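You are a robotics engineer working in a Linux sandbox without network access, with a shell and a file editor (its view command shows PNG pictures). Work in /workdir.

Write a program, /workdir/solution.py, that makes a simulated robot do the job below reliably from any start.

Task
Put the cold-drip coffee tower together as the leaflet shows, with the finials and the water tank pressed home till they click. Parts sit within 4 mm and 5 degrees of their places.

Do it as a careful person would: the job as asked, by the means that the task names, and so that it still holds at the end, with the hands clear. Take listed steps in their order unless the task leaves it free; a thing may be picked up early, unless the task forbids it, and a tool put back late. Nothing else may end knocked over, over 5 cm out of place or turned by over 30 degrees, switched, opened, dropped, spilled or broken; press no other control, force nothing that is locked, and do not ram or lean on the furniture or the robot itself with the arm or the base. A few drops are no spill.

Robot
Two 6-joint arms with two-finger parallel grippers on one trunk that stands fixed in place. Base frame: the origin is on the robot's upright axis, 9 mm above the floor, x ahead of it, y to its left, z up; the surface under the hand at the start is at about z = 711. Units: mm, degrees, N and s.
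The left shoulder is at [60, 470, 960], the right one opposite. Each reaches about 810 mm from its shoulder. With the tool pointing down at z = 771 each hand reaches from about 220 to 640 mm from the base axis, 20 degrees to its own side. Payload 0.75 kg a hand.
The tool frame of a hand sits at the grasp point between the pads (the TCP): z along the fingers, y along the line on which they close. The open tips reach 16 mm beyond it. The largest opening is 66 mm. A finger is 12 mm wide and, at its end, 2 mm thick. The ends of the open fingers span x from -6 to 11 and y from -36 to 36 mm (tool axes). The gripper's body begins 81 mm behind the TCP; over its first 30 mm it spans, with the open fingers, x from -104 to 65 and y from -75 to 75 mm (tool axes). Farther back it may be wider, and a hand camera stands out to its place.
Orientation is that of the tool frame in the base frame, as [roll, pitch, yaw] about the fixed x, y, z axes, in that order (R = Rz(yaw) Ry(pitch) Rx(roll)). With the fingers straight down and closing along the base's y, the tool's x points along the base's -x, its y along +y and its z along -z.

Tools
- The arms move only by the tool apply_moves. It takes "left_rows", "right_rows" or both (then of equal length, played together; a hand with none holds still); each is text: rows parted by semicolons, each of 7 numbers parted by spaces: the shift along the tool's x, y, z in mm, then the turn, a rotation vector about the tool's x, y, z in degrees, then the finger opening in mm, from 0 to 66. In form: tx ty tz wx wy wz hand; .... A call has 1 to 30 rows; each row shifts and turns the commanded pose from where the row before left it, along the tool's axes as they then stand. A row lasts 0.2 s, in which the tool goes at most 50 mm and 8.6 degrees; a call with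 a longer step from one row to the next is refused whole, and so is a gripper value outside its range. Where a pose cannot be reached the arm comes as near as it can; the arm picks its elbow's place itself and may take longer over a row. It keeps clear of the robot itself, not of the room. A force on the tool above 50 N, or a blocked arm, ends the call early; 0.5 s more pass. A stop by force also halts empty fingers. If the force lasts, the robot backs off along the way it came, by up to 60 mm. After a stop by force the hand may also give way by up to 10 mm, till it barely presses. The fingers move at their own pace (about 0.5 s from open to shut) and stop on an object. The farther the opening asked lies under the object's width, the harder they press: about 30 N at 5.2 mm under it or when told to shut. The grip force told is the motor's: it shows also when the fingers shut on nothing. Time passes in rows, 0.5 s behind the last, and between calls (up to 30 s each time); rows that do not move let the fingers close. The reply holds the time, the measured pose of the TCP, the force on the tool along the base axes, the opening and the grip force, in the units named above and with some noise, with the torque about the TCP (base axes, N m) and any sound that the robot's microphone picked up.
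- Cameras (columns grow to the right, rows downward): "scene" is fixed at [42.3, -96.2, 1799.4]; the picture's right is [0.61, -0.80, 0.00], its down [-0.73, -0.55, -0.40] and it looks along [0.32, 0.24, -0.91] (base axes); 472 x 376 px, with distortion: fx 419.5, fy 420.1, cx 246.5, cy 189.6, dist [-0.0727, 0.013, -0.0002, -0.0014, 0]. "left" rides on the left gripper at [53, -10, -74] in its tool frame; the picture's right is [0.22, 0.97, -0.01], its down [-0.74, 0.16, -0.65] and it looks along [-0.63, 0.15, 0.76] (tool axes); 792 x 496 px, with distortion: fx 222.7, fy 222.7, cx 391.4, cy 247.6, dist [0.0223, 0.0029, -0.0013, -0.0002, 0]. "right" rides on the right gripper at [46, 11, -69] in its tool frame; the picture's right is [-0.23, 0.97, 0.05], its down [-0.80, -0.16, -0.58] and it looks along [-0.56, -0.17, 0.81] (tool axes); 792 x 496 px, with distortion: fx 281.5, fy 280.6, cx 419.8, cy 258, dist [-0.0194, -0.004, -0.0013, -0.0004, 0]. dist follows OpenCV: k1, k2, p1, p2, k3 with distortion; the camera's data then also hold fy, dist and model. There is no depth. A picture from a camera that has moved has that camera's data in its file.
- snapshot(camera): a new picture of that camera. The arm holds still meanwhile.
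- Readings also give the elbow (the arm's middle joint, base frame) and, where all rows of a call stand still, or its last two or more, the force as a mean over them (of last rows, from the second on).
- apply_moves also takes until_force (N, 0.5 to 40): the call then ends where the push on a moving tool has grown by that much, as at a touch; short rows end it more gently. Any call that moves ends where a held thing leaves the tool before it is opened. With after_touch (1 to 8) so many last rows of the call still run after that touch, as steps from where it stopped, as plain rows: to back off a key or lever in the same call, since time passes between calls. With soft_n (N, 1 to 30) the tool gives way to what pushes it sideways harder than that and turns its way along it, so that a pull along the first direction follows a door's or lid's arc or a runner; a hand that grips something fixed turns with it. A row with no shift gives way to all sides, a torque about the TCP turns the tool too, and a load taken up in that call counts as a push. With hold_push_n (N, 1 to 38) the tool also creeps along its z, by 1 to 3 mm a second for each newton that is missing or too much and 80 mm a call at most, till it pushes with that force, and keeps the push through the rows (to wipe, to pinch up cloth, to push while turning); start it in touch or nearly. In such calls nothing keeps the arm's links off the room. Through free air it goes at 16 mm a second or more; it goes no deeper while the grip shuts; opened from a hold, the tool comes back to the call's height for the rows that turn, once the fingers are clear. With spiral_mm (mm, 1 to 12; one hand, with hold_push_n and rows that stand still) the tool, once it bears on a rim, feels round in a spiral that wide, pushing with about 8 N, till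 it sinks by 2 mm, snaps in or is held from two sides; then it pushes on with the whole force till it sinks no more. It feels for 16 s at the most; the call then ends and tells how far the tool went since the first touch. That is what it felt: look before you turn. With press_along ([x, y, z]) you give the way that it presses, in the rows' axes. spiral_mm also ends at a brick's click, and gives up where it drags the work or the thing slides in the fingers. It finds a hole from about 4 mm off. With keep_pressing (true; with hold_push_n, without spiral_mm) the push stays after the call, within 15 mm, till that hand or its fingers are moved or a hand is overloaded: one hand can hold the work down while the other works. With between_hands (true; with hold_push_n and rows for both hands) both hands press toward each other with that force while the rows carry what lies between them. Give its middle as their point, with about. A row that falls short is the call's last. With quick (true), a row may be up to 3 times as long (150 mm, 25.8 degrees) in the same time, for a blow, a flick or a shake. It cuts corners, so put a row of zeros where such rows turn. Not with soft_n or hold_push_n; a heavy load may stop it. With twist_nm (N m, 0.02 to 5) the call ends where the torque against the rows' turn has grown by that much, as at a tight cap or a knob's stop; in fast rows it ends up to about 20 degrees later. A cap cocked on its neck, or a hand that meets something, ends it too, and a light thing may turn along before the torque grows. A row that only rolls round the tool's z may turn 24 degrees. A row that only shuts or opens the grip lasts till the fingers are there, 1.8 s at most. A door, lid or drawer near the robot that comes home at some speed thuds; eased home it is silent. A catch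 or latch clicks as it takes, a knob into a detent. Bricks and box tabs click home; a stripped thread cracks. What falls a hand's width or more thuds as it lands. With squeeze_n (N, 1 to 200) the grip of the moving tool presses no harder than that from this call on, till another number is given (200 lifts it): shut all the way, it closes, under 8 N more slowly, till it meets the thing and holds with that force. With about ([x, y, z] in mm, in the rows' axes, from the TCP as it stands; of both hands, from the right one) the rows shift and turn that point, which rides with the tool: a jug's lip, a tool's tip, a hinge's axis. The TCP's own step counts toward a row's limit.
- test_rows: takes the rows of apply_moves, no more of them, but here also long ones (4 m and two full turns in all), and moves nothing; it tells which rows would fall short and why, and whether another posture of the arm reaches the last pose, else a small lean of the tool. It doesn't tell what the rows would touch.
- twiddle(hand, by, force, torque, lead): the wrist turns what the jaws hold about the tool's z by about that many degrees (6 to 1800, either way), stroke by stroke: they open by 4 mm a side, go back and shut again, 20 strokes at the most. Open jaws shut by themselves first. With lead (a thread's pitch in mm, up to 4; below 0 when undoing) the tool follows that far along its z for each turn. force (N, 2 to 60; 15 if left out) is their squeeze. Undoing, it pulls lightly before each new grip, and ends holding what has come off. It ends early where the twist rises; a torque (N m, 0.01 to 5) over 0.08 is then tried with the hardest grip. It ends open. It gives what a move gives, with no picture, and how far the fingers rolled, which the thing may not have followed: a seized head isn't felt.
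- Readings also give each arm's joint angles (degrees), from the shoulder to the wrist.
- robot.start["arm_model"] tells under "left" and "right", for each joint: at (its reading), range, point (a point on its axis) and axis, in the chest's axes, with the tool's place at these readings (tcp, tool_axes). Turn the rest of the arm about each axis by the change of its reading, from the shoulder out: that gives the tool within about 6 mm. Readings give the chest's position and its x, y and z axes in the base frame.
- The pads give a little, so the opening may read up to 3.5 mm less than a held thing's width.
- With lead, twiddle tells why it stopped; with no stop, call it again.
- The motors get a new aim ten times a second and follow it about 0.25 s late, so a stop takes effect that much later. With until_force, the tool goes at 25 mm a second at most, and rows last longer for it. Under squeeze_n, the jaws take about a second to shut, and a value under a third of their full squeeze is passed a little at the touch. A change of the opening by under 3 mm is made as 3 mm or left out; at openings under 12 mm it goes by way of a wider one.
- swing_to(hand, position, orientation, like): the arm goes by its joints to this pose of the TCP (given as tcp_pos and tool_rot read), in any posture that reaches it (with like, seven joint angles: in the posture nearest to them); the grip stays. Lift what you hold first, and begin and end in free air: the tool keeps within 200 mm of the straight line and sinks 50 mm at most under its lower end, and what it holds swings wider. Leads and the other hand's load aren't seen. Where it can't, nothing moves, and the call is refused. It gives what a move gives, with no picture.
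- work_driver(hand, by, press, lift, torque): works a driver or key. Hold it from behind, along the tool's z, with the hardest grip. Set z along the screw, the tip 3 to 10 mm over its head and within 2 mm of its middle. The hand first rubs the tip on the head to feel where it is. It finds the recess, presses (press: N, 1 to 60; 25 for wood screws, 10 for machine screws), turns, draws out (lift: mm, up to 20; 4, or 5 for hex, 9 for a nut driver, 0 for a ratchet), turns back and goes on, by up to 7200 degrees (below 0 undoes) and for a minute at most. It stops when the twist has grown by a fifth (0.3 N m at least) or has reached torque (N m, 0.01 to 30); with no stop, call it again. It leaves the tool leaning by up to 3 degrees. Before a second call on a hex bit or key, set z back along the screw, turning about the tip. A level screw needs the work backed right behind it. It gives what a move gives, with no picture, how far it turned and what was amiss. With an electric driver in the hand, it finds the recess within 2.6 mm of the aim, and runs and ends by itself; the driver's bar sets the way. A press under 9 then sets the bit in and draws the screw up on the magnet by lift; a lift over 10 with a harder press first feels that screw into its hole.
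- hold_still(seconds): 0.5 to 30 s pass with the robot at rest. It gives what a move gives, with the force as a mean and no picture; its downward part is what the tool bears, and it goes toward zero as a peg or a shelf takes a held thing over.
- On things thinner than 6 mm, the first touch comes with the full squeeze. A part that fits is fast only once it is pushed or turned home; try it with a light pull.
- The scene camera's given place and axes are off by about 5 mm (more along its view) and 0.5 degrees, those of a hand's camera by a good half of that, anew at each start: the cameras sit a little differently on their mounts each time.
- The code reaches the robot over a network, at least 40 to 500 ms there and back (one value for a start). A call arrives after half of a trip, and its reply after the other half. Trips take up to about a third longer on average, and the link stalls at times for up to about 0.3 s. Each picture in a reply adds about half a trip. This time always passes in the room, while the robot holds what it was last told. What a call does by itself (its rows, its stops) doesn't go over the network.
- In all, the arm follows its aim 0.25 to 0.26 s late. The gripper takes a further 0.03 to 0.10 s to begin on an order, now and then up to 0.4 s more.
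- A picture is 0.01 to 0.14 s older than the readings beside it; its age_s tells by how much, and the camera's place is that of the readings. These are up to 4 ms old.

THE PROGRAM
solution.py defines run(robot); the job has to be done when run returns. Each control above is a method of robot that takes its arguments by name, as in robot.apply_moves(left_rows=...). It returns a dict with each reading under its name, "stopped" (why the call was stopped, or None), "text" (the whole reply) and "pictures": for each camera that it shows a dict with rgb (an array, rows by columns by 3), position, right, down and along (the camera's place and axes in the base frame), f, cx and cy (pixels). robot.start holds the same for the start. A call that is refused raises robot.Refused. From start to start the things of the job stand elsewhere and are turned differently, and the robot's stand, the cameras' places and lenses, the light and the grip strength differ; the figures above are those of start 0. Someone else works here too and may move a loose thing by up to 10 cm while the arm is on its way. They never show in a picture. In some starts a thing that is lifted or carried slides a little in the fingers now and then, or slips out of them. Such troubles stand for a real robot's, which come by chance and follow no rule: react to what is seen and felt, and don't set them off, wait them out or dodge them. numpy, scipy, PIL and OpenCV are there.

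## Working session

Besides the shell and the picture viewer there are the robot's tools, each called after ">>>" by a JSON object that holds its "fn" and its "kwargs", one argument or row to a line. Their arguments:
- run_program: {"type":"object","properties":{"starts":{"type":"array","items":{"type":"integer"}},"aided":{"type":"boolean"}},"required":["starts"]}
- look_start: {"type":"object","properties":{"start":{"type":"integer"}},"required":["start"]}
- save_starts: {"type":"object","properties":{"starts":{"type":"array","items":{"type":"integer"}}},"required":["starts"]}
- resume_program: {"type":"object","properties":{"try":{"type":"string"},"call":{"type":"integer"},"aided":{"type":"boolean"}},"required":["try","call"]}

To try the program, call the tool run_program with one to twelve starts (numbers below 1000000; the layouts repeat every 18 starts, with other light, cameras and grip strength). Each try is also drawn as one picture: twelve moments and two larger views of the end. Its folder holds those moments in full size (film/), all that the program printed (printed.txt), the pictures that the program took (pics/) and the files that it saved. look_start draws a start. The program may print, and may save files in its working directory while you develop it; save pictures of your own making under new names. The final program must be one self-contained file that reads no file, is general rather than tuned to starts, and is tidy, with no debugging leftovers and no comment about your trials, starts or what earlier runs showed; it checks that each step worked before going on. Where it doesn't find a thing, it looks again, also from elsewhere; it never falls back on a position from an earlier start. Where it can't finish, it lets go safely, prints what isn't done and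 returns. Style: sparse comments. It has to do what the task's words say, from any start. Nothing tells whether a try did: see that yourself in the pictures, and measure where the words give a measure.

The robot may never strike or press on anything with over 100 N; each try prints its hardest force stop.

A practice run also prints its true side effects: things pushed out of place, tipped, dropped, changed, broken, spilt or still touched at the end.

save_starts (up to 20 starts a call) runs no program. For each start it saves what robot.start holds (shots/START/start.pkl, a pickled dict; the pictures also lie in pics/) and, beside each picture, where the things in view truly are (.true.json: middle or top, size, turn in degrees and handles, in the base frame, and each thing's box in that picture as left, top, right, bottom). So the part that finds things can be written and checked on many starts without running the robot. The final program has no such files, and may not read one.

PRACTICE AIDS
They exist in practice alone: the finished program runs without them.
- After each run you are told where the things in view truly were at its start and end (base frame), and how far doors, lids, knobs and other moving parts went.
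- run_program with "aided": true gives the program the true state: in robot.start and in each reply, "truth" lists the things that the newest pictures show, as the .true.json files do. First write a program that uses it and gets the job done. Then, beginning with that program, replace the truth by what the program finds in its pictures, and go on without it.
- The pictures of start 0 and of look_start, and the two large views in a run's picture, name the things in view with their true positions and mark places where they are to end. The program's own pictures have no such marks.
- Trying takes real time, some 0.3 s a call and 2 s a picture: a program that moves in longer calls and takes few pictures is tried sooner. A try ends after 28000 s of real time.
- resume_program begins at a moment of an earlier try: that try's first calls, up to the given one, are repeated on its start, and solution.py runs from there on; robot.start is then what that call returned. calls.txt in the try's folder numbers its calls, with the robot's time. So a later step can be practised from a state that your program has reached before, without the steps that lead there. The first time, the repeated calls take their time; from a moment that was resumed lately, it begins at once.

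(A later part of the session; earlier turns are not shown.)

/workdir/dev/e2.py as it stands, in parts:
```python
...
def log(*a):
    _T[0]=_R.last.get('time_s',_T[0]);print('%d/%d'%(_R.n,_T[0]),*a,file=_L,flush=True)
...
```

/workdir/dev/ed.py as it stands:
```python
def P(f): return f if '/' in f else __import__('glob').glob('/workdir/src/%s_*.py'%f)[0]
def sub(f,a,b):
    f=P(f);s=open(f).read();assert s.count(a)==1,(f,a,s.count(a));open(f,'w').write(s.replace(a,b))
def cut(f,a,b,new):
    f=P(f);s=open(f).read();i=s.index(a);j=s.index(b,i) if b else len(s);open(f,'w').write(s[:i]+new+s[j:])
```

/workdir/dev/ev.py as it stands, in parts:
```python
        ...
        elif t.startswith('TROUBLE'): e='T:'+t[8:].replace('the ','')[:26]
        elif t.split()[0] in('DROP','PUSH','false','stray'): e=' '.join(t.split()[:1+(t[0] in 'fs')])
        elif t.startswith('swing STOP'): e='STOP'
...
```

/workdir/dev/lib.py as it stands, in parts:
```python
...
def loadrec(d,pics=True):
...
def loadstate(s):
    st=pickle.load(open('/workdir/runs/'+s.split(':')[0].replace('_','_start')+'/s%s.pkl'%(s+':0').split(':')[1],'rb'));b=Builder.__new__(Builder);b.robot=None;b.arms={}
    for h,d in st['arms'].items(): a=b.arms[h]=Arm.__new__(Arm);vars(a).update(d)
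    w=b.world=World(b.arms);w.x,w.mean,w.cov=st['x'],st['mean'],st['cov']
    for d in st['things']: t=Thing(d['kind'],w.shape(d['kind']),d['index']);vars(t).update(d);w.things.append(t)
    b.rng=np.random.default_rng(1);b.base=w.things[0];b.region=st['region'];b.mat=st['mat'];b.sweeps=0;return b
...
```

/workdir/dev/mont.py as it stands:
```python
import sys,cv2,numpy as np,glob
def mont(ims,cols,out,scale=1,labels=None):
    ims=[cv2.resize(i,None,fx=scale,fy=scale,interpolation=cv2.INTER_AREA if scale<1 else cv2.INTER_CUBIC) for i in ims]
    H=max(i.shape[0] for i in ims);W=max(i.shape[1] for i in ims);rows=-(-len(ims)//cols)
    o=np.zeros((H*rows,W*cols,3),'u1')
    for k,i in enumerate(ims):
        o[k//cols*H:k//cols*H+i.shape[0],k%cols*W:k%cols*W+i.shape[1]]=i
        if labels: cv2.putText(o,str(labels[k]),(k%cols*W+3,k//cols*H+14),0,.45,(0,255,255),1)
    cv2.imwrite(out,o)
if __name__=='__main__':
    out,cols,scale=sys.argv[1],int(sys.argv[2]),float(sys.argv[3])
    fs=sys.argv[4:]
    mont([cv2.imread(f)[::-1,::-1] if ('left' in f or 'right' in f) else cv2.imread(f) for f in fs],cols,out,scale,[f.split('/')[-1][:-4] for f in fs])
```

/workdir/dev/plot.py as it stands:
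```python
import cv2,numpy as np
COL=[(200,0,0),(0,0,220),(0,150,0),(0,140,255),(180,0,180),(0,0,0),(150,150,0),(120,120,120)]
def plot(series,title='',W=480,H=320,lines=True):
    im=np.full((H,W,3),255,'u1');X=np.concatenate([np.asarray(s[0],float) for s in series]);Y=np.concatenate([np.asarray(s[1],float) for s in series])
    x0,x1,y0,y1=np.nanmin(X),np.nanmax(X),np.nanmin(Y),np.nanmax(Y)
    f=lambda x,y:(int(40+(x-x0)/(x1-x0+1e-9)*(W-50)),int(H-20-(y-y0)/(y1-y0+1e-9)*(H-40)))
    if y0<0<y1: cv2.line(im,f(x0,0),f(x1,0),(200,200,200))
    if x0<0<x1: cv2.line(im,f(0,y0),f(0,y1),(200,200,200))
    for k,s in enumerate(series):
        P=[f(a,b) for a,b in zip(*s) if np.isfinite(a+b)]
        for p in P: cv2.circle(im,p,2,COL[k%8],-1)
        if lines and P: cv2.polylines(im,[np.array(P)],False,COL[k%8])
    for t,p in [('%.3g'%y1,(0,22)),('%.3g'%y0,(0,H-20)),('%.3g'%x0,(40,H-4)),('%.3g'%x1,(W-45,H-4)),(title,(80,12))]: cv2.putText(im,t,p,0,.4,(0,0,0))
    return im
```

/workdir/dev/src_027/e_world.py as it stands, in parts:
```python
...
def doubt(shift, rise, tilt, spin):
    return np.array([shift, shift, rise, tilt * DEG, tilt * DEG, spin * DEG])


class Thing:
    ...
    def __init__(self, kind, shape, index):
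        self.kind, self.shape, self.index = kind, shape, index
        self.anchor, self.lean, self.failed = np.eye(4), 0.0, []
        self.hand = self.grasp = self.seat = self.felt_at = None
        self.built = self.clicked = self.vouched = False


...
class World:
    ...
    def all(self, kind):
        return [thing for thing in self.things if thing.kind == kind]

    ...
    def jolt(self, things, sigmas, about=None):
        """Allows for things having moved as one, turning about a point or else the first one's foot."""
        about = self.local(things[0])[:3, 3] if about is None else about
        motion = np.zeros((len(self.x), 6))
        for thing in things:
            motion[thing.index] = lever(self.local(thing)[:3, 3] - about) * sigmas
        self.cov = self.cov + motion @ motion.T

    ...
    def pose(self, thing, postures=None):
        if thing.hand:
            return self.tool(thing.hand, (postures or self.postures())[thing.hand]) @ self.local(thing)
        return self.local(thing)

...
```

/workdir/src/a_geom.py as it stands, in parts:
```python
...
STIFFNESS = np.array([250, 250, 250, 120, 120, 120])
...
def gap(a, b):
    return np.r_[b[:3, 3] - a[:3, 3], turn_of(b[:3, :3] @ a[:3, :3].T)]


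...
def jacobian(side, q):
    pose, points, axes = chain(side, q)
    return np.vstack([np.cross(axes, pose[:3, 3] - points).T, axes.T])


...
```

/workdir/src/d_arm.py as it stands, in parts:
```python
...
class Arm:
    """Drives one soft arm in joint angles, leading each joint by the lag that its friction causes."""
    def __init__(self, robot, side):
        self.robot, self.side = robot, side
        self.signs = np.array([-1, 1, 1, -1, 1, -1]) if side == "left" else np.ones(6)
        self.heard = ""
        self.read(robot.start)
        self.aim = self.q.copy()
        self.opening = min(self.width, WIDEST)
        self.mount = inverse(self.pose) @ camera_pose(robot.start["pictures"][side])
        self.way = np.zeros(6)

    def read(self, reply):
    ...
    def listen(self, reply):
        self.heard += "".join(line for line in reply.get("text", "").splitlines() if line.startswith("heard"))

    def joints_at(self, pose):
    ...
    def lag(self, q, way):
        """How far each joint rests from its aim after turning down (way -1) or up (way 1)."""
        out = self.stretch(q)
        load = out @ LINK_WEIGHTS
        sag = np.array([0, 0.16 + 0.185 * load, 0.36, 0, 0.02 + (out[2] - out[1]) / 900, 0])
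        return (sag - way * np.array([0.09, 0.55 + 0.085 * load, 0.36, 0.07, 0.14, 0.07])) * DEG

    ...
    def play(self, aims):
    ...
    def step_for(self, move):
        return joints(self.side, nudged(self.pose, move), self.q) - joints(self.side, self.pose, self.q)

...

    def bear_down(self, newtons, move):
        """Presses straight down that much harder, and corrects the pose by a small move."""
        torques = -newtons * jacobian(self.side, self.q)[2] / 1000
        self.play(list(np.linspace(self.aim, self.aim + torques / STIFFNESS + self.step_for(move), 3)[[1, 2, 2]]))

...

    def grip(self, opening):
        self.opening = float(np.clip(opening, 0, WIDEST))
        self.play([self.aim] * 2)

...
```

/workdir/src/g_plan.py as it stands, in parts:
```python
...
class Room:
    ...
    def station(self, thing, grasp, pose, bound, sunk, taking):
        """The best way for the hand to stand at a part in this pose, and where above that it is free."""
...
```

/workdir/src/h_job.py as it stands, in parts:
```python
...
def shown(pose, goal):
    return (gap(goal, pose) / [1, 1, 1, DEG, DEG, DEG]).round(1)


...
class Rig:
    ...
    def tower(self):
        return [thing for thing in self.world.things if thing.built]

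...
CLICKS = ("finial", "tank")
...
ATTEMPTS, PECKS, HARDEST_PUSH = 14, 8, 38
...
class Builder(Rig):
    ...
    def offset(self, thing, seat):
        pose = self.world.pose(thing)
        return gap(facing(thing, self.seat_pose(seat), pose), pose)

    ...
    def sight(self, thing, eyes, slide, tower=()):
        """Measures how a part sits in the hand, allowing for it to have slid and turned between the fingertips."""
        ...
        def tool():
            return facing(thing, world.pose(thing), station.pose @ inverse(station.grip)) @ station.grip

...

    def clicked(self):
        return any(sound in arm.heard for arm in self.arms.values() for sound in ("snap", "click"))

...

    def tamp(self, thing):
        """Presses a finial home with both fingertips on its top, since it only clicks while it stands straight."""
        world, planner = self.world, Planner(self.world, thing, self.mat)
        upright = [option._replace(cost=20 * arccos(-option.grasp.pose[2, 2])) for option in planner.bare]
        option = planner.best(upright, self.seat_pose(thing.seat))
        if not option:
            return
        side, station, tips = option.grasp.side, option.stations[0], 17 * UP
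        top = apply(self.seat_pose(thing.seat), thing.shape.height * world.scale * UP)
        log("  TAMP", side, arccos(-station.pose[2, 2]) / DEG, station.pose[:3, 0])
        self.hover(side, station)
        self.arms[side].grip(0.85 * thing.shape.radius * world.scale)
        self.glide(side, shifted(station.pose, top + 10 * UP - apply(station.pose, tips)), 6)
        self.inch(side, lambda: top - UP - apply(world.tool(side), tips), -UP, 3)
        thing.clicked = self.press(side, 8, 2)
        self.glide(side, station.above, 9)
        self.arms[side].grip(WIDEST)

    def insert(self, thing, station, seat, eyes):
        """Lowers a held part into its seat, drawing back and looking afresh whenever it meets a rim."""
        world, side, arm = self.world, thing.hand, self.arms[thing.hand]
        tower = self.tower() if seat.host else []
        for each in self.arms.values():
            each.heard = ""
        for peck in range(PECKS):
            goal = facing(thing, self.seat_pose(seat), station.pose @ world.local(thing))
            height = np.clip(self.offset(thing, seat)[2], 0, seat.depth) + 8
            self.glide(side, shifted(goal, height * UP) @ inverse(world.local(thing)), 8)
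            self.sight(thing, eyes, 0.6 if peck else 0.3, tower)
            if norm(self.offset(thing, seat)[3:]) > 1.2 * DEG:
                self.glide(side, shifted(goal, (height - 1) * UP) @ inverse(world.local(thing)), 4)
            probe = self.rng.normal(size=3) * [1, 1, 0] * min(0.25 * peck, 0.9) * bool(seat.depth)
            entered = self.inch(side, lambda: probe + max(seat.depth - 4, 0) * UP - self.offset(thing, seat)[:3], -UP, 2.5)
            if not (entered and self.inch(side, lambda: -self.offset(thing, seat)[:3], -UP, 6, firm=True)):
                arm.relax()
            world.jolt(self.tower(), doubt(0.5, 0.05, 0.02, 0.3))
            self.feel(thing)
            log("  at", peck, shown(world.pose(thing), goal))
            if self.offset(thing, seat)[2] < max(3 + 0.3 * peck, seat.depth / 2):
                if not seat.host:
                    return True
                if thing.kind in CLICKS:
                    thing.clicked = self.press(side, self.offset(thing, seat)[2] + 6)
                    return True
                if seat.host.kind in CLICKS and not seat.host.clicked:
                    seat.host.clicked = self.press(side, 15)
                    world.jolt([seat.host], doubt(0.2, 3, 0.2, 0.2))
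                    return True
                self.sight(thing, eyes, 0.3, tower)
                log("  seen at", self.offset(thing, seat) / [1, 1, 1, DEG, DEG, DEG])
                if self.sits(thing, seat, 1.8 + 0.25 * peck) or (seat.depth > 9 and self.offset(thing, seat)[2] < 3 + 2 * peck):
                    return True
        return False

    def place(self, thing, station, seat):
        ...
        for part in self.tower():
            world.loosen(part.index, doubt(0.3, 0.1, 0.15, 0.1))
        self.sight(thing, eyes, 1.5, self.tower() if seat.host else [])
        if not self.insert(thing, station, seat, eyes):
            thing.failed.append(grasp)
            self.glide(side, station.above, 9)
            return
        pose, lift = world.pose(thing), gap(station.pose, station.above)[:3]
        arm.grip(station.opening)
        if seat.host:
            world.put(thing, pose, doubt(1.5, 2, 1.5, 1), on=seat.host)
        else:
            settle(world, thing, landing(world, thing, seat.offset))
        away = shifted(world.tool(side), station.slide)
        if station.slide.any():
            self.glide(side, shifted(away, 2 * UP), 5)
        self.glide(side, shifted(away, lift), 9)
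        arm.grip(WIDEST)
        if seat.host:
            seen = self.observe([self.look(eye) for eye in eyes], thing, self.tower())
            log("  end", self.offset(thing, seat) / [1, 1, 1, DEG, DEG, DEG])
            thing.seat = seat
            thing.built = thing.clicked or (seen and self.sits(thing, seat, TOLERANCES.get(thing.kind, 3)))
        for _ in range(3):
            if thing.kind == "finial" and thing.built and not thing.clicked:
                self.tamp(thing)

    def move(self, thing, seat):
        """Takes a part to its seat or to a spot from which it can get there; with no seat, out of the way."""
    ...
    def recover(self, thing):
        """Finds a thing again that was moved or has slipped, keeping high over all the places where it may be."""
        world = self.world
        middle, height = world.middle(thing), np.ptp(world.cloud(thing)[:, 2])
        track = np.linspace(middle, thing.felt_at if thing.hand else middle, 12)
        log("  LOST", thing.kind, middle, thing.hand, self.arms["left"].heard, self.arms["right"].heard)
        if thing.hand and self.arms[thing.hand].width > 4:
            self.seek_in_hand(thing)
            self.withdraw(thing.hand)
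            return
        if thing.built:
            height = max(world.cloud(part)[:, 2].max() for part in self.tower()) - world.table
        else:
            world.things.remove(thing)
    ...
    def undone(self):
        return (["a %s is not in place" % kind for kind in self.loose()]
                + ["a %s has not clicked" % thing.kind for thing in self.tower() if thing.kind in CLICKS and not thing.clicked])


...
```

>>> {"fn": "run_program", "kwargs": {
  "starts": [61,62,63,64,65,67,68,69]
}}

```text
start 61: the program ran to its end; ended at 1814 s after 1220 calls; force stops 0; side effects: none; picture: runs/030_start61/film.png
truly, at the start (base frame, mm): tower base middle [476.0, 20.0, 728.0], turned 170.0 degrees; cork coaster middle [454.0, -423.0, 721.0], turned -170.0 degrees; coffee beaker middle [237.0, 214.0, 753.0], turned -78.0 degrees; long tower post middle [448.0, 266.0, 804.0], turned -81.0 degrees; short tower post middle [368.0, 134.0, 783.0], turned -87.0 degrees; long tower post middle [457.0, 212.0, 804.0], turned -81.0 degrees; short tower post middle [369.0, 174.0, 783.0], turned -78.0 degrees; long tower post middle [465.0, 159.0, 804.0], turned -81.0 degrees; short tower post middle [348.0, 260.0, 783.0], turned -84.0 degrees; filter shelf middle [255.0, -230.0, 720.0], turned 162.0 degrees; valve shelf middle [441.0, -208.0, 720.0], turned 27.0 degrees; grounds cup middle [507.0, 317.0, 750.0], turned 155.0 degrees; steel sieve middle [611.0, -309.0, 738.0], turned -94.0 degrees; drip spreader middle [321.0, -415.0, 724.0], turned 94.0 degrees; drip valve middle [255.0, 412.0, 740.0], turned -137.0 degrees; tank lid middle [275.0, 6.0, 730.0], turned 18.0 degrees
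truly, at the end (base frame, mm): tower base middle [476.0, 20.0, 728.0], turned 170.0 degrees; cork coaster middle [475.0, 19.0, 744.0], turned 78.0 degrees; coffee beaker middle [475.0, 18.0, 788.0], turned 47.0 degrees; long tower post middle [426.0, 61.0, 801.0], turned -61.0 degrees; short tower post middle [465.0, -45.0, 916.0], turned -174.0 degrees; long tower post middle [536.0, 42.0, 801.0], turned -165.0 degrees; short tower post middle [537.0, 42.0, 916.0], turned -150.0 degrees; long tower post middle [465.0, -44.0, 801.0], turned -167.0 degrees; short tower post middle [426.0, 61.0, 916.0], turned -19.0 degrees; filter shelf middle [462.0, 30.0, 853.0], turned 50.0 degrees; valve shelf middle [491.0, 24.0, 956.0], turned -70.0 degrees; grounds cup middle [474.0, 20.0, 874.0], turned 174.0 degrees; drip spreader middle [474.0, 20.0, 911.0], turned -126.0 degrees; drip valve middle [476.0, 18.0, 959.0], turned -42.0 degrees; tank lid middle [476.0, 18.0, 1067.0], turned 69.0 degrees; brass finial middle [465.0, -45.0, 971.0], turned -123.0 degrees
The tower is complete.

start 62: the program ran to its end; ended at 1268 s after 872 calls; force stops 0; side effects: none; picture: runs/030_start62/film.png
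truly, at the start (base frame, mm): tower base middle [337.0, -19.0, 726.0], turned -101.0 degrees; cork coaster middle [468.0, -399.0, 720.0], turned -109.0 degrees; coffee beaker middle [281.0, 181.0, 750.0], turned -166.0 degrees; long tower post middle [459.0, 248.0, 798.0], turned -84.0 degrees; short tower post middle [381.0, 135.0, 779.0], turned -84.0 degrees; long tower post middle [464.0, 197.0, 798.0], turned -84.0 degrees; short tower post middle [367.0, 173.0, 779.0], turned -87.0 degrees; long tower post middle [470.0, 145.0, 798.0], turned -84.0 degrees; short tower post middle [361.0, 225.0, 779.0], turned -85.0 degrees; filter shelf middle [456.0, -239.0, 719.0], turned -65.0 degrees; valve shelf middle [315.0, -287.0, 719.0], turned 114.0 degrees; grounds cup middle [389.0, 411.0, 747.0], turned -74.0 degrees; steel sieve middle [563.0, -354.0, 735.0], turned -24.0 degrees; drip spreader middle [383.0, -477.0, 722.0], turned 51.0 degrees; drip valve middle [674.0, 271.0, 738.0], turned 79.0 degrees; tank lid middle [531.0, 55.0, 728.0], turned -146.0 degrees
truly, at the end (base frame, mm): tower base middle [337.0, -19.0, 726.0], turned -101.0 degrees; cork coaster middle [337.0, -18.0, 742.0], turned -75.0 degrees; coffee beaker middle [336.0, -17.0, 784.0], turned -117.0 degrees; long tower post middle [317.0, 40.0, 796.0], turned -95.0 degrees; short tower post middle [398.0, -31.0, 906.0], turned 25.0 degrees; long tower post middle [296.0, -66.0, 796.0], turned 161.0 degrees; short tower post middle [296.0, -66.0, 906.0], turned 172.0 degrees; long tower post middle [398.0, -31.0, 796.0], turned -140.0 degrees; short tower post middle [317.0, 40.0, 906.0], turned -21.0 degrees; filter shelf middle [352.0, -22.0, 846.0], turned -101.0 degrees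; valve shelf middle [352.0, -23.0, 944.0], turned -101.0 degrees; grounds cup middle [337.0, -18.0, 866.0], turned -26.0 degrees; drip valve middle [336.0, -20.0, 947.0], turned -8.0 degrees; tank lid middle [337.0, -19.0, 1050.0], turned 172.0 degrees; brass finial middle [398.0, -31.0, 958.0], turned -82.0 degrees; brass finial middle [317.0, 40.0, 958.0], turned 137.0 degrees
The tower is complete.

start 63: the program ran to its end; ended at 1341 s after 959 calls; force stops 0; side effects: none; picture: runs/030_start63/film.png
truly, at the start (base frame, mm): tower base middle [403.0, 14.0, 723.0], turned -87.0 degrees; cork coaster middle [321.0, -321.0, 717.0], turned -84.0 degrees; coffee beaker middle [553.0, 361.0, 746.0], turned -157.0 degrees; long tower post middle [490.0, 291.0, 791.0], turned -85.0 degrees; short tower post middle [417.0, 176.0, 773.0], turned -78.0 degrees; long tower post middle [494.0, 242.0, 791.0], turned -85.0 degrees; short tower post middle [402.0, 246.0, 773.0], turned -76.0 degrees; long tower post middle [498.0, 193.0, 791.0], turned -85.0 degrees; short tower post middle [400.0, 283.0, 773.0], turned -85.0 degrees; filter shelf middle [425.0, -176.0, 716.0], turned -105.0 degrees; valve shelf middle [279.0, -191.0, 716.0], turned -86.0 degrees; grounds cup middle [284.0, 265.0, 743.0], turned -98.0 degrees; steel sieve middle [360.0, 485.0, 732.0], turned -178.0 degrees; drip spreader middle [336.0, -402.0, 720.0], turned -4.0 degrees; drip valve middle [316.0, 181.0, 734.0], turned -174.0 degrees; tank lid middle [477.0, -373.0, 725.0], turned -135.0 degrees
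truly, at the end (base frame, mm): tower base middle [403.0, 14.0, 723.0], turned -87.0 degrees; cork coaster middle [403.0, 15.0, 738.0], turned 159.0 degrees; coffee beaker middle [404.0, 13.0, 778.0], turned -141.0 degrees; long tower post middle [371.0, 63.0, 789.0], turned -23.0 degrees; short tower post middle [461.0, 17.0, 893.0], turned -119.0 degrees; long tower post middle [376.0, -38.0, 789.0], turned 173.0 degrees; short tower post middle [376.0, -39.0, 893.0], turned 151.0 degrees; long tower post middle [461.0, 17.0, 789.0], turned -127.0 degrees; short tower post middle [371.0, 63.0, 893.0], turned -171.0 degrees; filter shelf middle [396.0, 1.0, 836.0], turned 153.0 degrees; valve shelf middle [396.0, 0.0, 929.0], turned 153.0 degrees; grounds cup middle [402.0, 15.0, 855.0], turned -21.0 degrees; drip valve middle [403.0, 13.0, 932.0], turned -79.0 degrees; tank lid middle [403.0, 12.0, 1029.0], turned -27.0 degrees; brass finial middle [371.0, 63.0, 942.0], turned -134.0 degrees; brass finial middle [376.0, -39.0, 942.0], turned -132.0 degrees
The tower is complete.

start 64: the program ran to its end; ended at 1387 s after 1026 calls; force stops 0; side effects: none; picture: runs/030_start64/film.png
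truly, at the start (base frame, mm): tower base middle [322.0, 41.0, 737.0], turned -108.0 degrees; cork coaster middle [214.0, -389.0, 731.0], turned -49.0 degrees; coffee beaker middle [300.0, 367.0, 760.0], turned 161.0 degrees; long tower post middle [482.0, 275.0, 807.0], turned -92.0 degrees; short tower post middle [396.0, 192.0, 788.0], turned -88.0 degrees; long tower post middle [481.0, 224.0, 807.0], turned -92.0 degrees; short tower post middle [399.0, 243.0, 788.0], turned -96.0 degrees; long tower post middle [479.0, 174.0, 807.0], turned -92.0 degrees; short tower post middle [392.0, 277.0, 788.0], turned -92.0 degrees; filter shelf middle [403.0, -156.0, 730.0], turned -104.0 degrees; valve shelf middle [242.0, -152.0, 730.0], turned -64.0 degrees; grounds cup middle [626.0, 268.0, 757.0], turned 106.0 degrees; steel sieve middle [537.0, -58.0, 746.0], turned 126.0 degrees; drip spreader middle [476.0, -420.0, 733.0], turned 19.0 degrees; drip valve middle [294.0, 236.0, 748.0], turned 131.0 degrees; tank lid middle [362.0, -438.0, 738.0], turned 124.0 degrees
truly, at the end (base frame, mm): tower base middle [322.0, 42.0, 737.0], turned -108.0 degrees; cork coaster middle [322.0, 42.0, 752.0], turned -127.0 degrees; coffee beaker middle [321.0, 41.0, 793.0], turned -151.0 degrees; long tower post middle [310.0, 101.0, 805.0], turned 150.0 degrees; short tower post middle [379.0, 23.0, 911.0], turned -151.0 degrees; long tower post middle [278.0, 2.0, 805.0], turned -154.0 degrees; short tower post middle [278.0, 2.0, 911.0], turned 164.0 degrees; long tower post middle [379.0, 23.0, 805.0], turned -170.0 degrees; short tower post middle [310.0, 101.0, 911.0], turned -48.0 degrees; filter shelf middle [312.0, 32.0, 852.0], turned 132.0 degrees; valve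 shelf middle [312.0, 31.0, 947.0], turned 132.0 degrees; drip valve middle [323.0, 41.0, 950.0], turned -172.0 degrees; tank lid middle [323.0, 42.0, 1050.0], turned 76.0 degrees; brass finial middle [379.0, 23.0, 961.0], turned -85.0 degrees; brass finial middle [278.0, 2.0, 961.0], turned -144.0 degrees; brass finial middle [310.0, 101.0, 961.0], turned -41.0 degrees
The tower is complete.

start 65: the program ran to its end; ended at 1280 s after 969 calls; force stops 0; side effects: none; picture: runs/030_start65/film.png
truly, at the start (base frame, mm): tower base middle [350.0, 73.0, 735.0], turned 169.0 degrees; cork coaster middle [306.0, -261.0, 729.0], turned 98.0 degrees; coffee beaker middle [476.0, 599.0, 758.0], turned 92.0 degrees; long tower post middle [492.0, 355.0, 804.0], turned -88.0 degrees; short tower post middle [409.0, 269.0, 786.0], turned -93.0 degrees; long tower post middle [493.0, 305.0, 804.0], turned -88.0 degrees; short tower post middle [390.0, 314.0, 786.0], turned -102.0 degrees; long tower post middle [495.0, 256.0, 804.0], turned -88.0 degrees; short tower post middle [385.0, 366.0, 786.0], turned -97.0 degrees; filter shelf middle [418.0, -168.0, 728.0], turned -71.0 degrees; valve shelf middle [264.0, -99.0, 728.0], turned -98.0 degrees; grounds cup middle [257.0, 466.0, 755.0], turned 42.0 degrees; steel sieve middle [306.0, 227.0, 744.0], turned 29.0 degrees; drip spreader middle [377.0, -370.0, 732.0], turned -37.0 degrees; drip valve middle [659.0, 354.0, 746.0], turned 6.0 degrees; tank lid middle [597.0, -202.0, 737.0], turned 60.0 degrees
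truly, at the end (base frame, mm): tower base middle [351.0, 73.0, 735.0], turned 169.0 degrees; cork coaster middle [351.0, 73.0, 750.0], turned -20.0 degrees; coffee beaker middle [352.0, 72.0, 791.0], turned 35.0 degrees; long tower post middle [407.0, 92.0, 803.0], turned 155.0 degrees; short tower post middle [407.0, 92.0, 907.0], turned 171.0 degrees; long tower post middle [339.0, 15.0, 803.0], turned 170.0 degrees; filter shelf middle [348.0, 59.0, 850.0], turned 168.0 degrees; valve shelf middle [349.0, 58.0, 944.0], turned 169.0 degrees; drip valve middle [352.0, 73.0, 947.0], turned -70.0 degrees; tank lid middle [351.0, 73.0, 1046.0], turned 138.0 degrees; brass finial middle [407.0, 92.0, 957.0], turned -98.0 degrees; brass finial middle [339.0, 15.0, 957.0], turned 50.0 degrees; brass finial middle [307.0, 112.0, 957.0], turned 173.0 degrees; water tank middle [352.0, 73.0, 998.0], turned 94.0 degrees
The tower is complete.

start 67: the program ran to its end; ended at 1193 s after 946 calls; force stops 0; side effects: none; picture: runs/030_start67/film.png
truly, at the start (base frame, mm): tower base middle [366.0, -53.0, 739.0], turned -85.0 degrees; cork coaster middle [245.0, -441.0, 733.0], turned -88.0 degrees; coffee beaker middle [553.0, 247.0, 765.0], turned 129.0 degrees; long tower post middle [486.0, 223.0, 816.0], turned -91.0 degrees; short tower post middle [384.0, 121.0, 796.0], turned -78.0 degrees; long tower post middle [486.0, 168.0, 816.0], turned -91.0 degrees; short tower post middle [396.0, 183.0, 796.0], turned -101.0 degrees; long tower post middle [485.0, 112.0, 816.0], turned -91.0 degrees; short tower post middle [396.0, 224.0, 796.0], turned -91.0 degrees; filter shelf middle [241.0, -226.0, 731.0], turned 123.0 degrees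; valve shelf middle [413.0, -216.0, 731.0], turned 46.0 degrees; grounds cup middle [228.0, 231.0, 761.0], turned -85.0 degrees; steel sieve middle [308.0, 369.0, 749.0], turned -22.0 degrees; drip spreader middle [436.0, -379.0, 735.0], turned -172.0 degrees; drip valve middle [205.0, 321.0, 752.0], turned -28.0 degrees; tank lid middle [535.0, -474.0, 741.0], turned 24.0 degrees
truly, at the end (base frame, mm): tower base middle [366.0, -53.0, 739.0], turned -85.0 degrees; cork coaster middle [366.0, -53.0, 756.0], turned -144.0 degrees; coffee beaker middle [365.0, -53.0, 801.0], turned 166.0 degrees; long tower post middle [329.0, 2.0, 814.0], turned -116.0 degrees; short tower post middle [338.0, -113.0, 931.0], turned -148.0 degrees; long tower post middle [432.0, -48.0, 814.0], turned -160.0 degrees; short tower post middle [432.0, -47.0, 931.0], turned 159.0 degrees; long tower post middle [338.0, -113.0, 814.0], turned -174.0 degrees; short tower post middle [329.0, 1.0, 931.0], turned -56.0 degrees; filter shelf middle [360.0, -68.0, 867.0], turned 155.0 degrees; valve shelf middle [357.0, -39.0, 972.0], turned 35.0 degrees; grounds cup middle [367.0, -53.0, 889.0], turned 28.0 degrees; drip spreader middle [367.0, -54.0, 927.0], turned -153.0 degrees; drip valve middle [366.0, -53.0, 975.0], turned 127.0 degrees; tank lid middle [365.0, -53.0, 1086.0], turned 128.0 degrees; brass finial middle [338.0, -113.0, 987.0], turned 163.0 degrees
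The tower is complete.

start 68: the program ran to its end; ended at 1509 s after 925 calls; force stops 0; side effects: none; picture: runs/030_start68/film.png
truly, at the start (base frame, mm): tower base middle [338.0, -3.0, 727.0], turned -94.0 degrees; cork coaster middle [255.0, -364.0, 720.0], turned -103.0 degrees; coffee beaker middle [209.0, 366.0, 751.0], turned -159.0 degrees; long tower post middle [442.0, 290.0, 801.0], turned -83.0 degrees; short tower post middle [361.0, 186.0, 781.0], turned -80.0 degrees; long tower post middle [449.0, 237.0, 801.0], turned -83.0 degrees; short tower post middle [368.0, 236.0, 781.0], turned -87.0 degrees; long tower post middle [456.0, 183.0, 801.0], turned -83.0 degrees; short tower post middle [353.0, 279.0, 781.0], turned -83.0 degrees; filter shelf middle [430.0, -167.0, 719.0], turned -93.0 degrees; valve shelf middle [248.0, -169.0, 719.0], turned -83.0 degrees; grounds cup middle [232.0, 278.0, 748.0], turned 166.0 degrees; steel sieve middle [529.0, 355.0, 736.0], turned 125.0 degrees; drip spreader middle [588.0, -181.0, 723.0], turned 172.0 degrees; drip valve middle [255.0, 164.0, 739.0], turned -55.0 degrees; tank lid middle [585.0, -331.0, 728.0], turned 156.0 degrees
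truly, at the end (base frame, mm): tower base middle [338.0, -3.0, 727.0], turned -94.0 degrees; cork coaster middle [338.0, -3.0, 743.0], turned -167.0 degrees; coffee beaker middle [336.0, -2.0, 786.0], turned -99.0 degrees; long tower post middle [310.0, 55.0, 799.0], turned 154.0 degrees; short tower post middle [402.0, -7.0, 913.0], turned -147.0 degrees; long tower post middle [303.0, -56.0, 799.0], turned 158.0 degrees; short tower post middle [303.0, -57.0, 913.0], turned 136.0 degrees; long tower post middle [402.0, -7.0, 799.0], turned -174.0 degrees; short tower post middle [310.0, 54.0, 913.0], turned 167.0 degrees; filter shelf middle [355.0, -4.0, 851.0], turned -93.0 degrees; valve shelf middle [329.0, -17.0, 952.0], turned 146.0 degrees; grounds cup middle [339.0, -3.0, 871.0], turned -93.0 degrees; drip spreader middle [340.0, -3.0, 908.0], turned -162.0 degrees; drip valve middle [337.0, -4.0, 955.0], turned 61.0 degrees; tank lid middle [337.0, -4.0, 1062.0], turned -133.0 degrees; brass finial middle [303.0, -57.0, 967.0], turned -51.0 degrees
The tower is complete.

start 69: the program ran to its end; ended at 1257 s after 909 calls; force stops 0; side effects: none; picture: runs/030_start69/film.png
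truly, at the start (base frame, mm): tower base middle [378.0, -124.0, 723.0], turned -162.0 degrees; cork coaster middle [240.0, -401.0, 717.0], turned 40.0 degrees; coffee beaker middle [281.0, 287.0, 746.0], turned -21.0 degrees; long tower post middle [519.0, 160.0, 793.0], turned -95.0 degrees; short tower post middle [427.0, 55.0, 774.0], turned -93.0 degrees; long tower post middle [515.0, 110.0, 793.0], turned -95.0 degrees; short tower post middle [428.0, 103.0, 774.0], turned -92.0 degrees; long tower post middle [510.0, 60.0, 793.0], turned -95.0 degrees; short tower post middle [429.0, 168.0, 774.0], turned -95.0 degrees; filter shelf middle [387.0, -319.0, 716.0], turned -106.0 degrees; valve shelf middle [263.0, -264.0, 716.0], turned -90.0 degrees; grounds cup middle [656.0, 171.0, 743.0], turned 68.0 degrees; steel sieve middle [367.0, 217.0, 732.0], turned -118.0 degrees; drip spreader middle [483.0, -520.0, 719.0], turned -48.0 degrees; drip valve middle [284.0, 81.0, 734.0], turned 41.0 degrees; tank lid middle [609.0, -454.0, 725.0], turned -176.0 degrees
truly, at the end (base frame, mm): tower base middle [378.0, -124.0, 723.0], turned -162.0 degrees; cork coaster middle [378.0, -124.0, 738.0], turned -2.0 degrees; coffee beaker middle [378.0, -124.0, 779.0], turned 59.0 degrees; long tower post middle [319.0, -111.0, 791.0], turned -77.0 degrees; short tower post middle [397.0, -181.0, 896.0], turned -46.0 degrees; short tower post middle [418.0, -79.0, 896.0], turned -163.0 degrees; long tower post middle [396.0, -181.0, 791.0], turned -32.0 degrees; short tower post middle [319.0, -112.0, 896.0], turned 163.0 degrees; filter shelf middle [382.0, -138.0, 838.0], turned -162.0 degrees; valve shelf middle [363.0, -120.0, 932.0], turned 78.0 degrees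; grounds cup middle [377.0, -123.0, 857.0], turned 40.0 degrees; drip spreader middle [376.0, -123.0, 892.0], turned 30.0 degrees; drip valve middle [378.0, -123.0, 935.0], turned -30.0 degrees; tank lid middle [378.0, -124.0, 1035.0], turned -174.0 degrees; brass finial middle [418.0, -79.0, 946.0], turned 94.0 degrees; brass finial middle [319.0, -112.0, 946.0], turned 47.0 degrees
The tower is complete.
```

```bash
cd /workdir; export OMP_NUM_THREADS=1 OPENBLAS_NUM_THREADS=1; ls runs/030_start61; tail -3 runs/030_start61/calls.txt; cat > /tmp/t.py <<'EOF'
exec(open('/workdir/dev/lib.py').read())
for d in sorted(glob.glob('runs/02[0-9]_*')):
    if not glob.glob(d+'/s14.pkl'): continue
    R=loadrec(d,False);out=[]
    for n,(name,k,r) in enumerate(R):
        h=[l[7:] for l in r.get('text','').splitlines() if l.startswith('heard')]
        if h: out.append('%d:%s'%(n,h[0]))
    print(d[5:],*out)
R=loadrec('runs/028_start60',False)
for n in range(870,880):
    r=R[n][2];print(n,R[n][0],r.get('right_tcp_pos'),r.get('right_force'),r.get('right_grip_width'),[l for l in r.get('text','').splitlines() if l.startswith('heard')],[(t['centre'],t['tilt']) for t in r.get('truth',[]) if 'finial' in t['name'] and t['centre'][1]<20])
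EOF
python3 /tmp/t.py
```

```text
calls.txt
film
film.png
pics
printed.txt
solution.py
1218 1809.8 s apply_moves
1219 1812.1 s swing_to
1220 1814.1 s swing_to
021_start18 725:snap 794:snap 876:snap 1047:snap
021_start22 695:thud 889:snap 939:snap 988:snap
021_start24 717:snap 758:snap 798:snap 898:snap
021_start25 697:snap 744:snap 789:snap 892:snap
026_start37 207:thud 836:snap 881:snap 905:thud
026_start40 97:thud 551:thud 912:snap 963:snap 1015:snap 1039:thud 1135:snap
026_start44 506:thud 892:snap 957:snap 981:thud
026_start47 318:thud 780:thud 904:snap 949:snap 1148:snap 1149:pop 1304:snap
027_start37 204:thud 669:thud 814:snap 861:snap 884:thud 1022:snap 1110:snap
027_start39 770:thud 843:snap 844:pop 894:snap 946:snap 1068:snap
027_start44 494:thud 886:snap 936:snap 1054:snap
027_start45 424:thud 1173:snap 1224:snap 1248:thud 1323:snap 1422:snap
027_start51 832:snap 882:snap 929:snap
027_start52 96:thud 303:thud, thud 563:thud 789:thud 902:snap 950:snap 1001:snap 1066:thud
028_start53 834:snap 959:snap
028_start54 713:snap 784:snap 839:snap 950:snap
028_start55 716:snap 779:snap 838:snap 967:snap
028_start56 670:snap 717:snap 764:snap 845:snap
028_start57 757:snap 959:snap
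028_start58 959:snap 1047:snap 1139:snap
028_start59 916:snap 980:snap 1143:snap
028_start60 777:snap 825:snap 874:snap 875:pop 898:thud
029_start57 58:snap 126:snap 194:snap
870 apply_moves [455.5, -2.8, 988.4] [1.2, 1.8, 16.9] 17.1 [] []
871 apply_moves [454.7, -3.1, 988.2] [-1.9, -1.7, 21.6] 17.1 [] []
872 apply_moves [454.8, -3.1, 988.2] [0.4, 2.4, 23.1] 17.1 [] []
873 apply_moves [455.8, -2.8, 987.9] [-0.4, 0.9, 31.7] 17.1 [] []
874 apply_moves [455.4, -3.3, 987.5] [-2.3, -0.5, 33.4] 17.1 ['heard: snap'] []
875 apply_moves [454.5, -2.8, 990.6] [-1.0, 0.1, -1.1] 17.1 ['heard: pop'] []
876 apply_moves [454.8, -2.3, 990.9] [0.0, -0.4, -0.2] 31.1 [] []
877 apply_moves [455.1, -1.7, 1037.8] [-4.3, -6.1, -2.2] 31.1 [] []
878 apply_moves [454.9, -1.6, 1037.7] [0.4, 0.7, 1.0] 66.1 [] []
879 snapshot None None None [] []
```

```bash
cd /workdir; cat > /tmp/e.py <<'EOF'
exec(open('/workdir/dev/ed.py').read())
sub('d','self.heard = ""','self.clicks = 0')
sub('d','''        self.heard += "".join(line for line in reply.get("text", "").splitlines() if line.startswith("heard"))
''','''        heard = "".join(line for line in reply.get("text", "").splitlines() if line.startswith("heard"))
        self.clicks += heard.count("snap") - heard.count("pop")
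''')
cut('d','    def bear_down(','    def grip(','''    def load_for(self, newtons):
        return -newtons * jacobian(self.side, self.q)[2] / 1000 / STIFFNESS

    def bear_down(self, newtons, move):
        """Presses straight down that much harder, and corrects the pose by a small move."""
        self.play(list(np.linspace(self.aim, self.aim + self.load_for(newtons) + self.step_for(move), 3)[[1, 2, 2]]))

    def relax(self, newtons=0.0):
        """Takes off all pressure, but for that much downward."""
        self.way = np.zeros(6)
        self.play(list(np.linspace(self.aim, self.q - self.lag(self.q, 0) + self.load_for(newtons), 3 + int(newtons))[1:]))

''')
sub('e','self.built = self.clicked = self.vouched = False','self.built = self.vouched = False')
cut('h','    def clicked(self):','    def tamp(','''    def unclicked(self):
        """How many clicks are still to be heard from the parts in the tower and in the hands."""
        due = sum(thing.kind in CLICKS for thing in self.world.things if thing.built or thing.hand)
        return max(0, due - sum(arm.clicks for arm in self.arms.values()))

    def press(self, side, farthest, sway=0.0):
        """Bears down harder and harder till it clicks, holding the tool's line or rocking about it."""
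        arm, line = self.arms[side], self.world.tool(side)
        for step in range(18):
            off = gap(self.world.tool(side), line)
            if not self.unclicked() or arm.stopped or off[2] > farthest or (arm.force[2] > HARDEST_PUSH - 2 and not sway):
                break
            off[:3] += line[:3, 0] * sway * (-1) ** step * (step > 6)
            arm.bear_down(min(4.5, (HARDEST_PUSH - arm.force[2]) / 2), off * [0.7, 0.7, 0, 0.7, 0.7, 0.7])
            log("      press", shown(self.world.tool(side), line), arm.force, arm.width, "" if self.unclicked() else "snap", arm.stopped or "")
        # An arm that lets up fully springs back and can pull the part out again.
        arm.relax(5)
        log("      eased", shown(self.world.tool(side), line), arm.force, self.unclicked())

''')
sub('h','        thing.clicked = self.press(side, 8, 2)\n','        self.press(side, 8, 2)\n        self.arms[side].relax()\n')
sub('h','''        for each in self.arms.values():
            each.heard = ""
''','')
cut('h','''                if thing.kind in CLICKS:
                    thing.clicked''','''                self.sight(thing, eyes, 0.3, tower)
''','''                if thing.kind in CLICKS:
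                    self.press(side, self.offset(thing, seat)[2] + 6)
                    return True
                if seat.host.kind in CLICKS and self.unclicked():
                    self.press(side, 15)
                    world.jolt([seat.host], doubt(0.2, 3, 0.2, 0.2))
                    return True
''')
sub('h','''        arm.grip(station.opening)
''','''        clicked = thing.kind in CLICKS and not self.unclicked()
        arm.grip(station.opening)
        if thing.kind in CLICKS:
            arm.relax()
            log("      let go", shown(world.pose(thing), pose), arm.force)
''')
sub('h','thing.built = thing.clicked or (seen','thing.built = clicked or (seen')
sub('h','''        for _ in range(3):
            if thing.kind == "finial" and thing.built and not thing.clicked:
                self.tamp(thing)
''','''        for part in [thing] * 2 + world.all(thing.kind):
            if part.kind == "finial" and part.built and self.unclicked():
                self.tamp(part)
''')
sub('h',', thing.hand, self.arms["left"].heard, self.arms["right"].heard)',', thing.hand)')
sub('h','''                + ["a %s has not clicked" % thing.kind for thing in self.tower() if thing.kind in CLICKS and not thing.clicked])''','''                + ["a finial or the tank has not clicked home"] * bool(self.unclicked()))''')
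sub('/workdir/dev/e2.py',"a=b.arms[h]=Arm.__new__(Arm);vars(a)","a=b.arms[h]=Arm.__new__(Arm);a.clicks=0;vars(a)")
sub('/workdir/dev/lib.py',"a=b.arms[h]=Arm.__new__(Arm);vars(a)","a=b.arms[h]=Arm.__new__(Arm);a.clicks=0;vars(a)")
sub('/workdir/dev/ev.py',"'DROP','PUSH',","'DROP','PUSH','TAMP',")
EOF
python3 /tmp/e.py; grep -n "clicked\|heard" src/*.py | cut -c1-150; python3 dev/build.py | tail -1
```

```text
src/d_arm.py:30:        heard = "".join(line for line in reply.get("text", "").splitlines() if line.startswith("heard"))
src/d_arm.py:31:        self.clicks += heard.count("snap") - heard.count("pop")
src/h_job.py:418:    def unclicked(self):
src/h_job.py:419:        """How many clicks are still to be heard from the parts in the tower and in the hands."""
src/h_job.py:428:            if not self.unclicked() or arm.stopped or off[2] > farthest or (arm.force[2] > HARDEST_PUSH - 2 and not sway):
src/h_job.py:432:            log("      press", shown(self.world.tool(side), line), arm.force, arm.width, "" if self.unclicked() else "snap", arm.stop
src/h_job.py:435:        log("      eased", shown(self.world.tool(side), line), arm.force, self.unclicked())
src/h_job.py:480:                if seat.host.kind in CLICKS and self.unclicked():
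src/h_job.py:504:        clicked = thing.kind in CLICKS and not self.unclicked()
src/h_job.py:522:            thing.built = clicked or (seen and self.sits(thing, seat, TOLERANCES.get(thing.kind, 3)))
src/h_job.py:524:            if part.kind == "finial" and part.built and self.unclicked():
src/h_job.py:719:                + ["a finial or the tank has not clicked home"] * bool(self.unclicked()))
2316 lines; long: []
```

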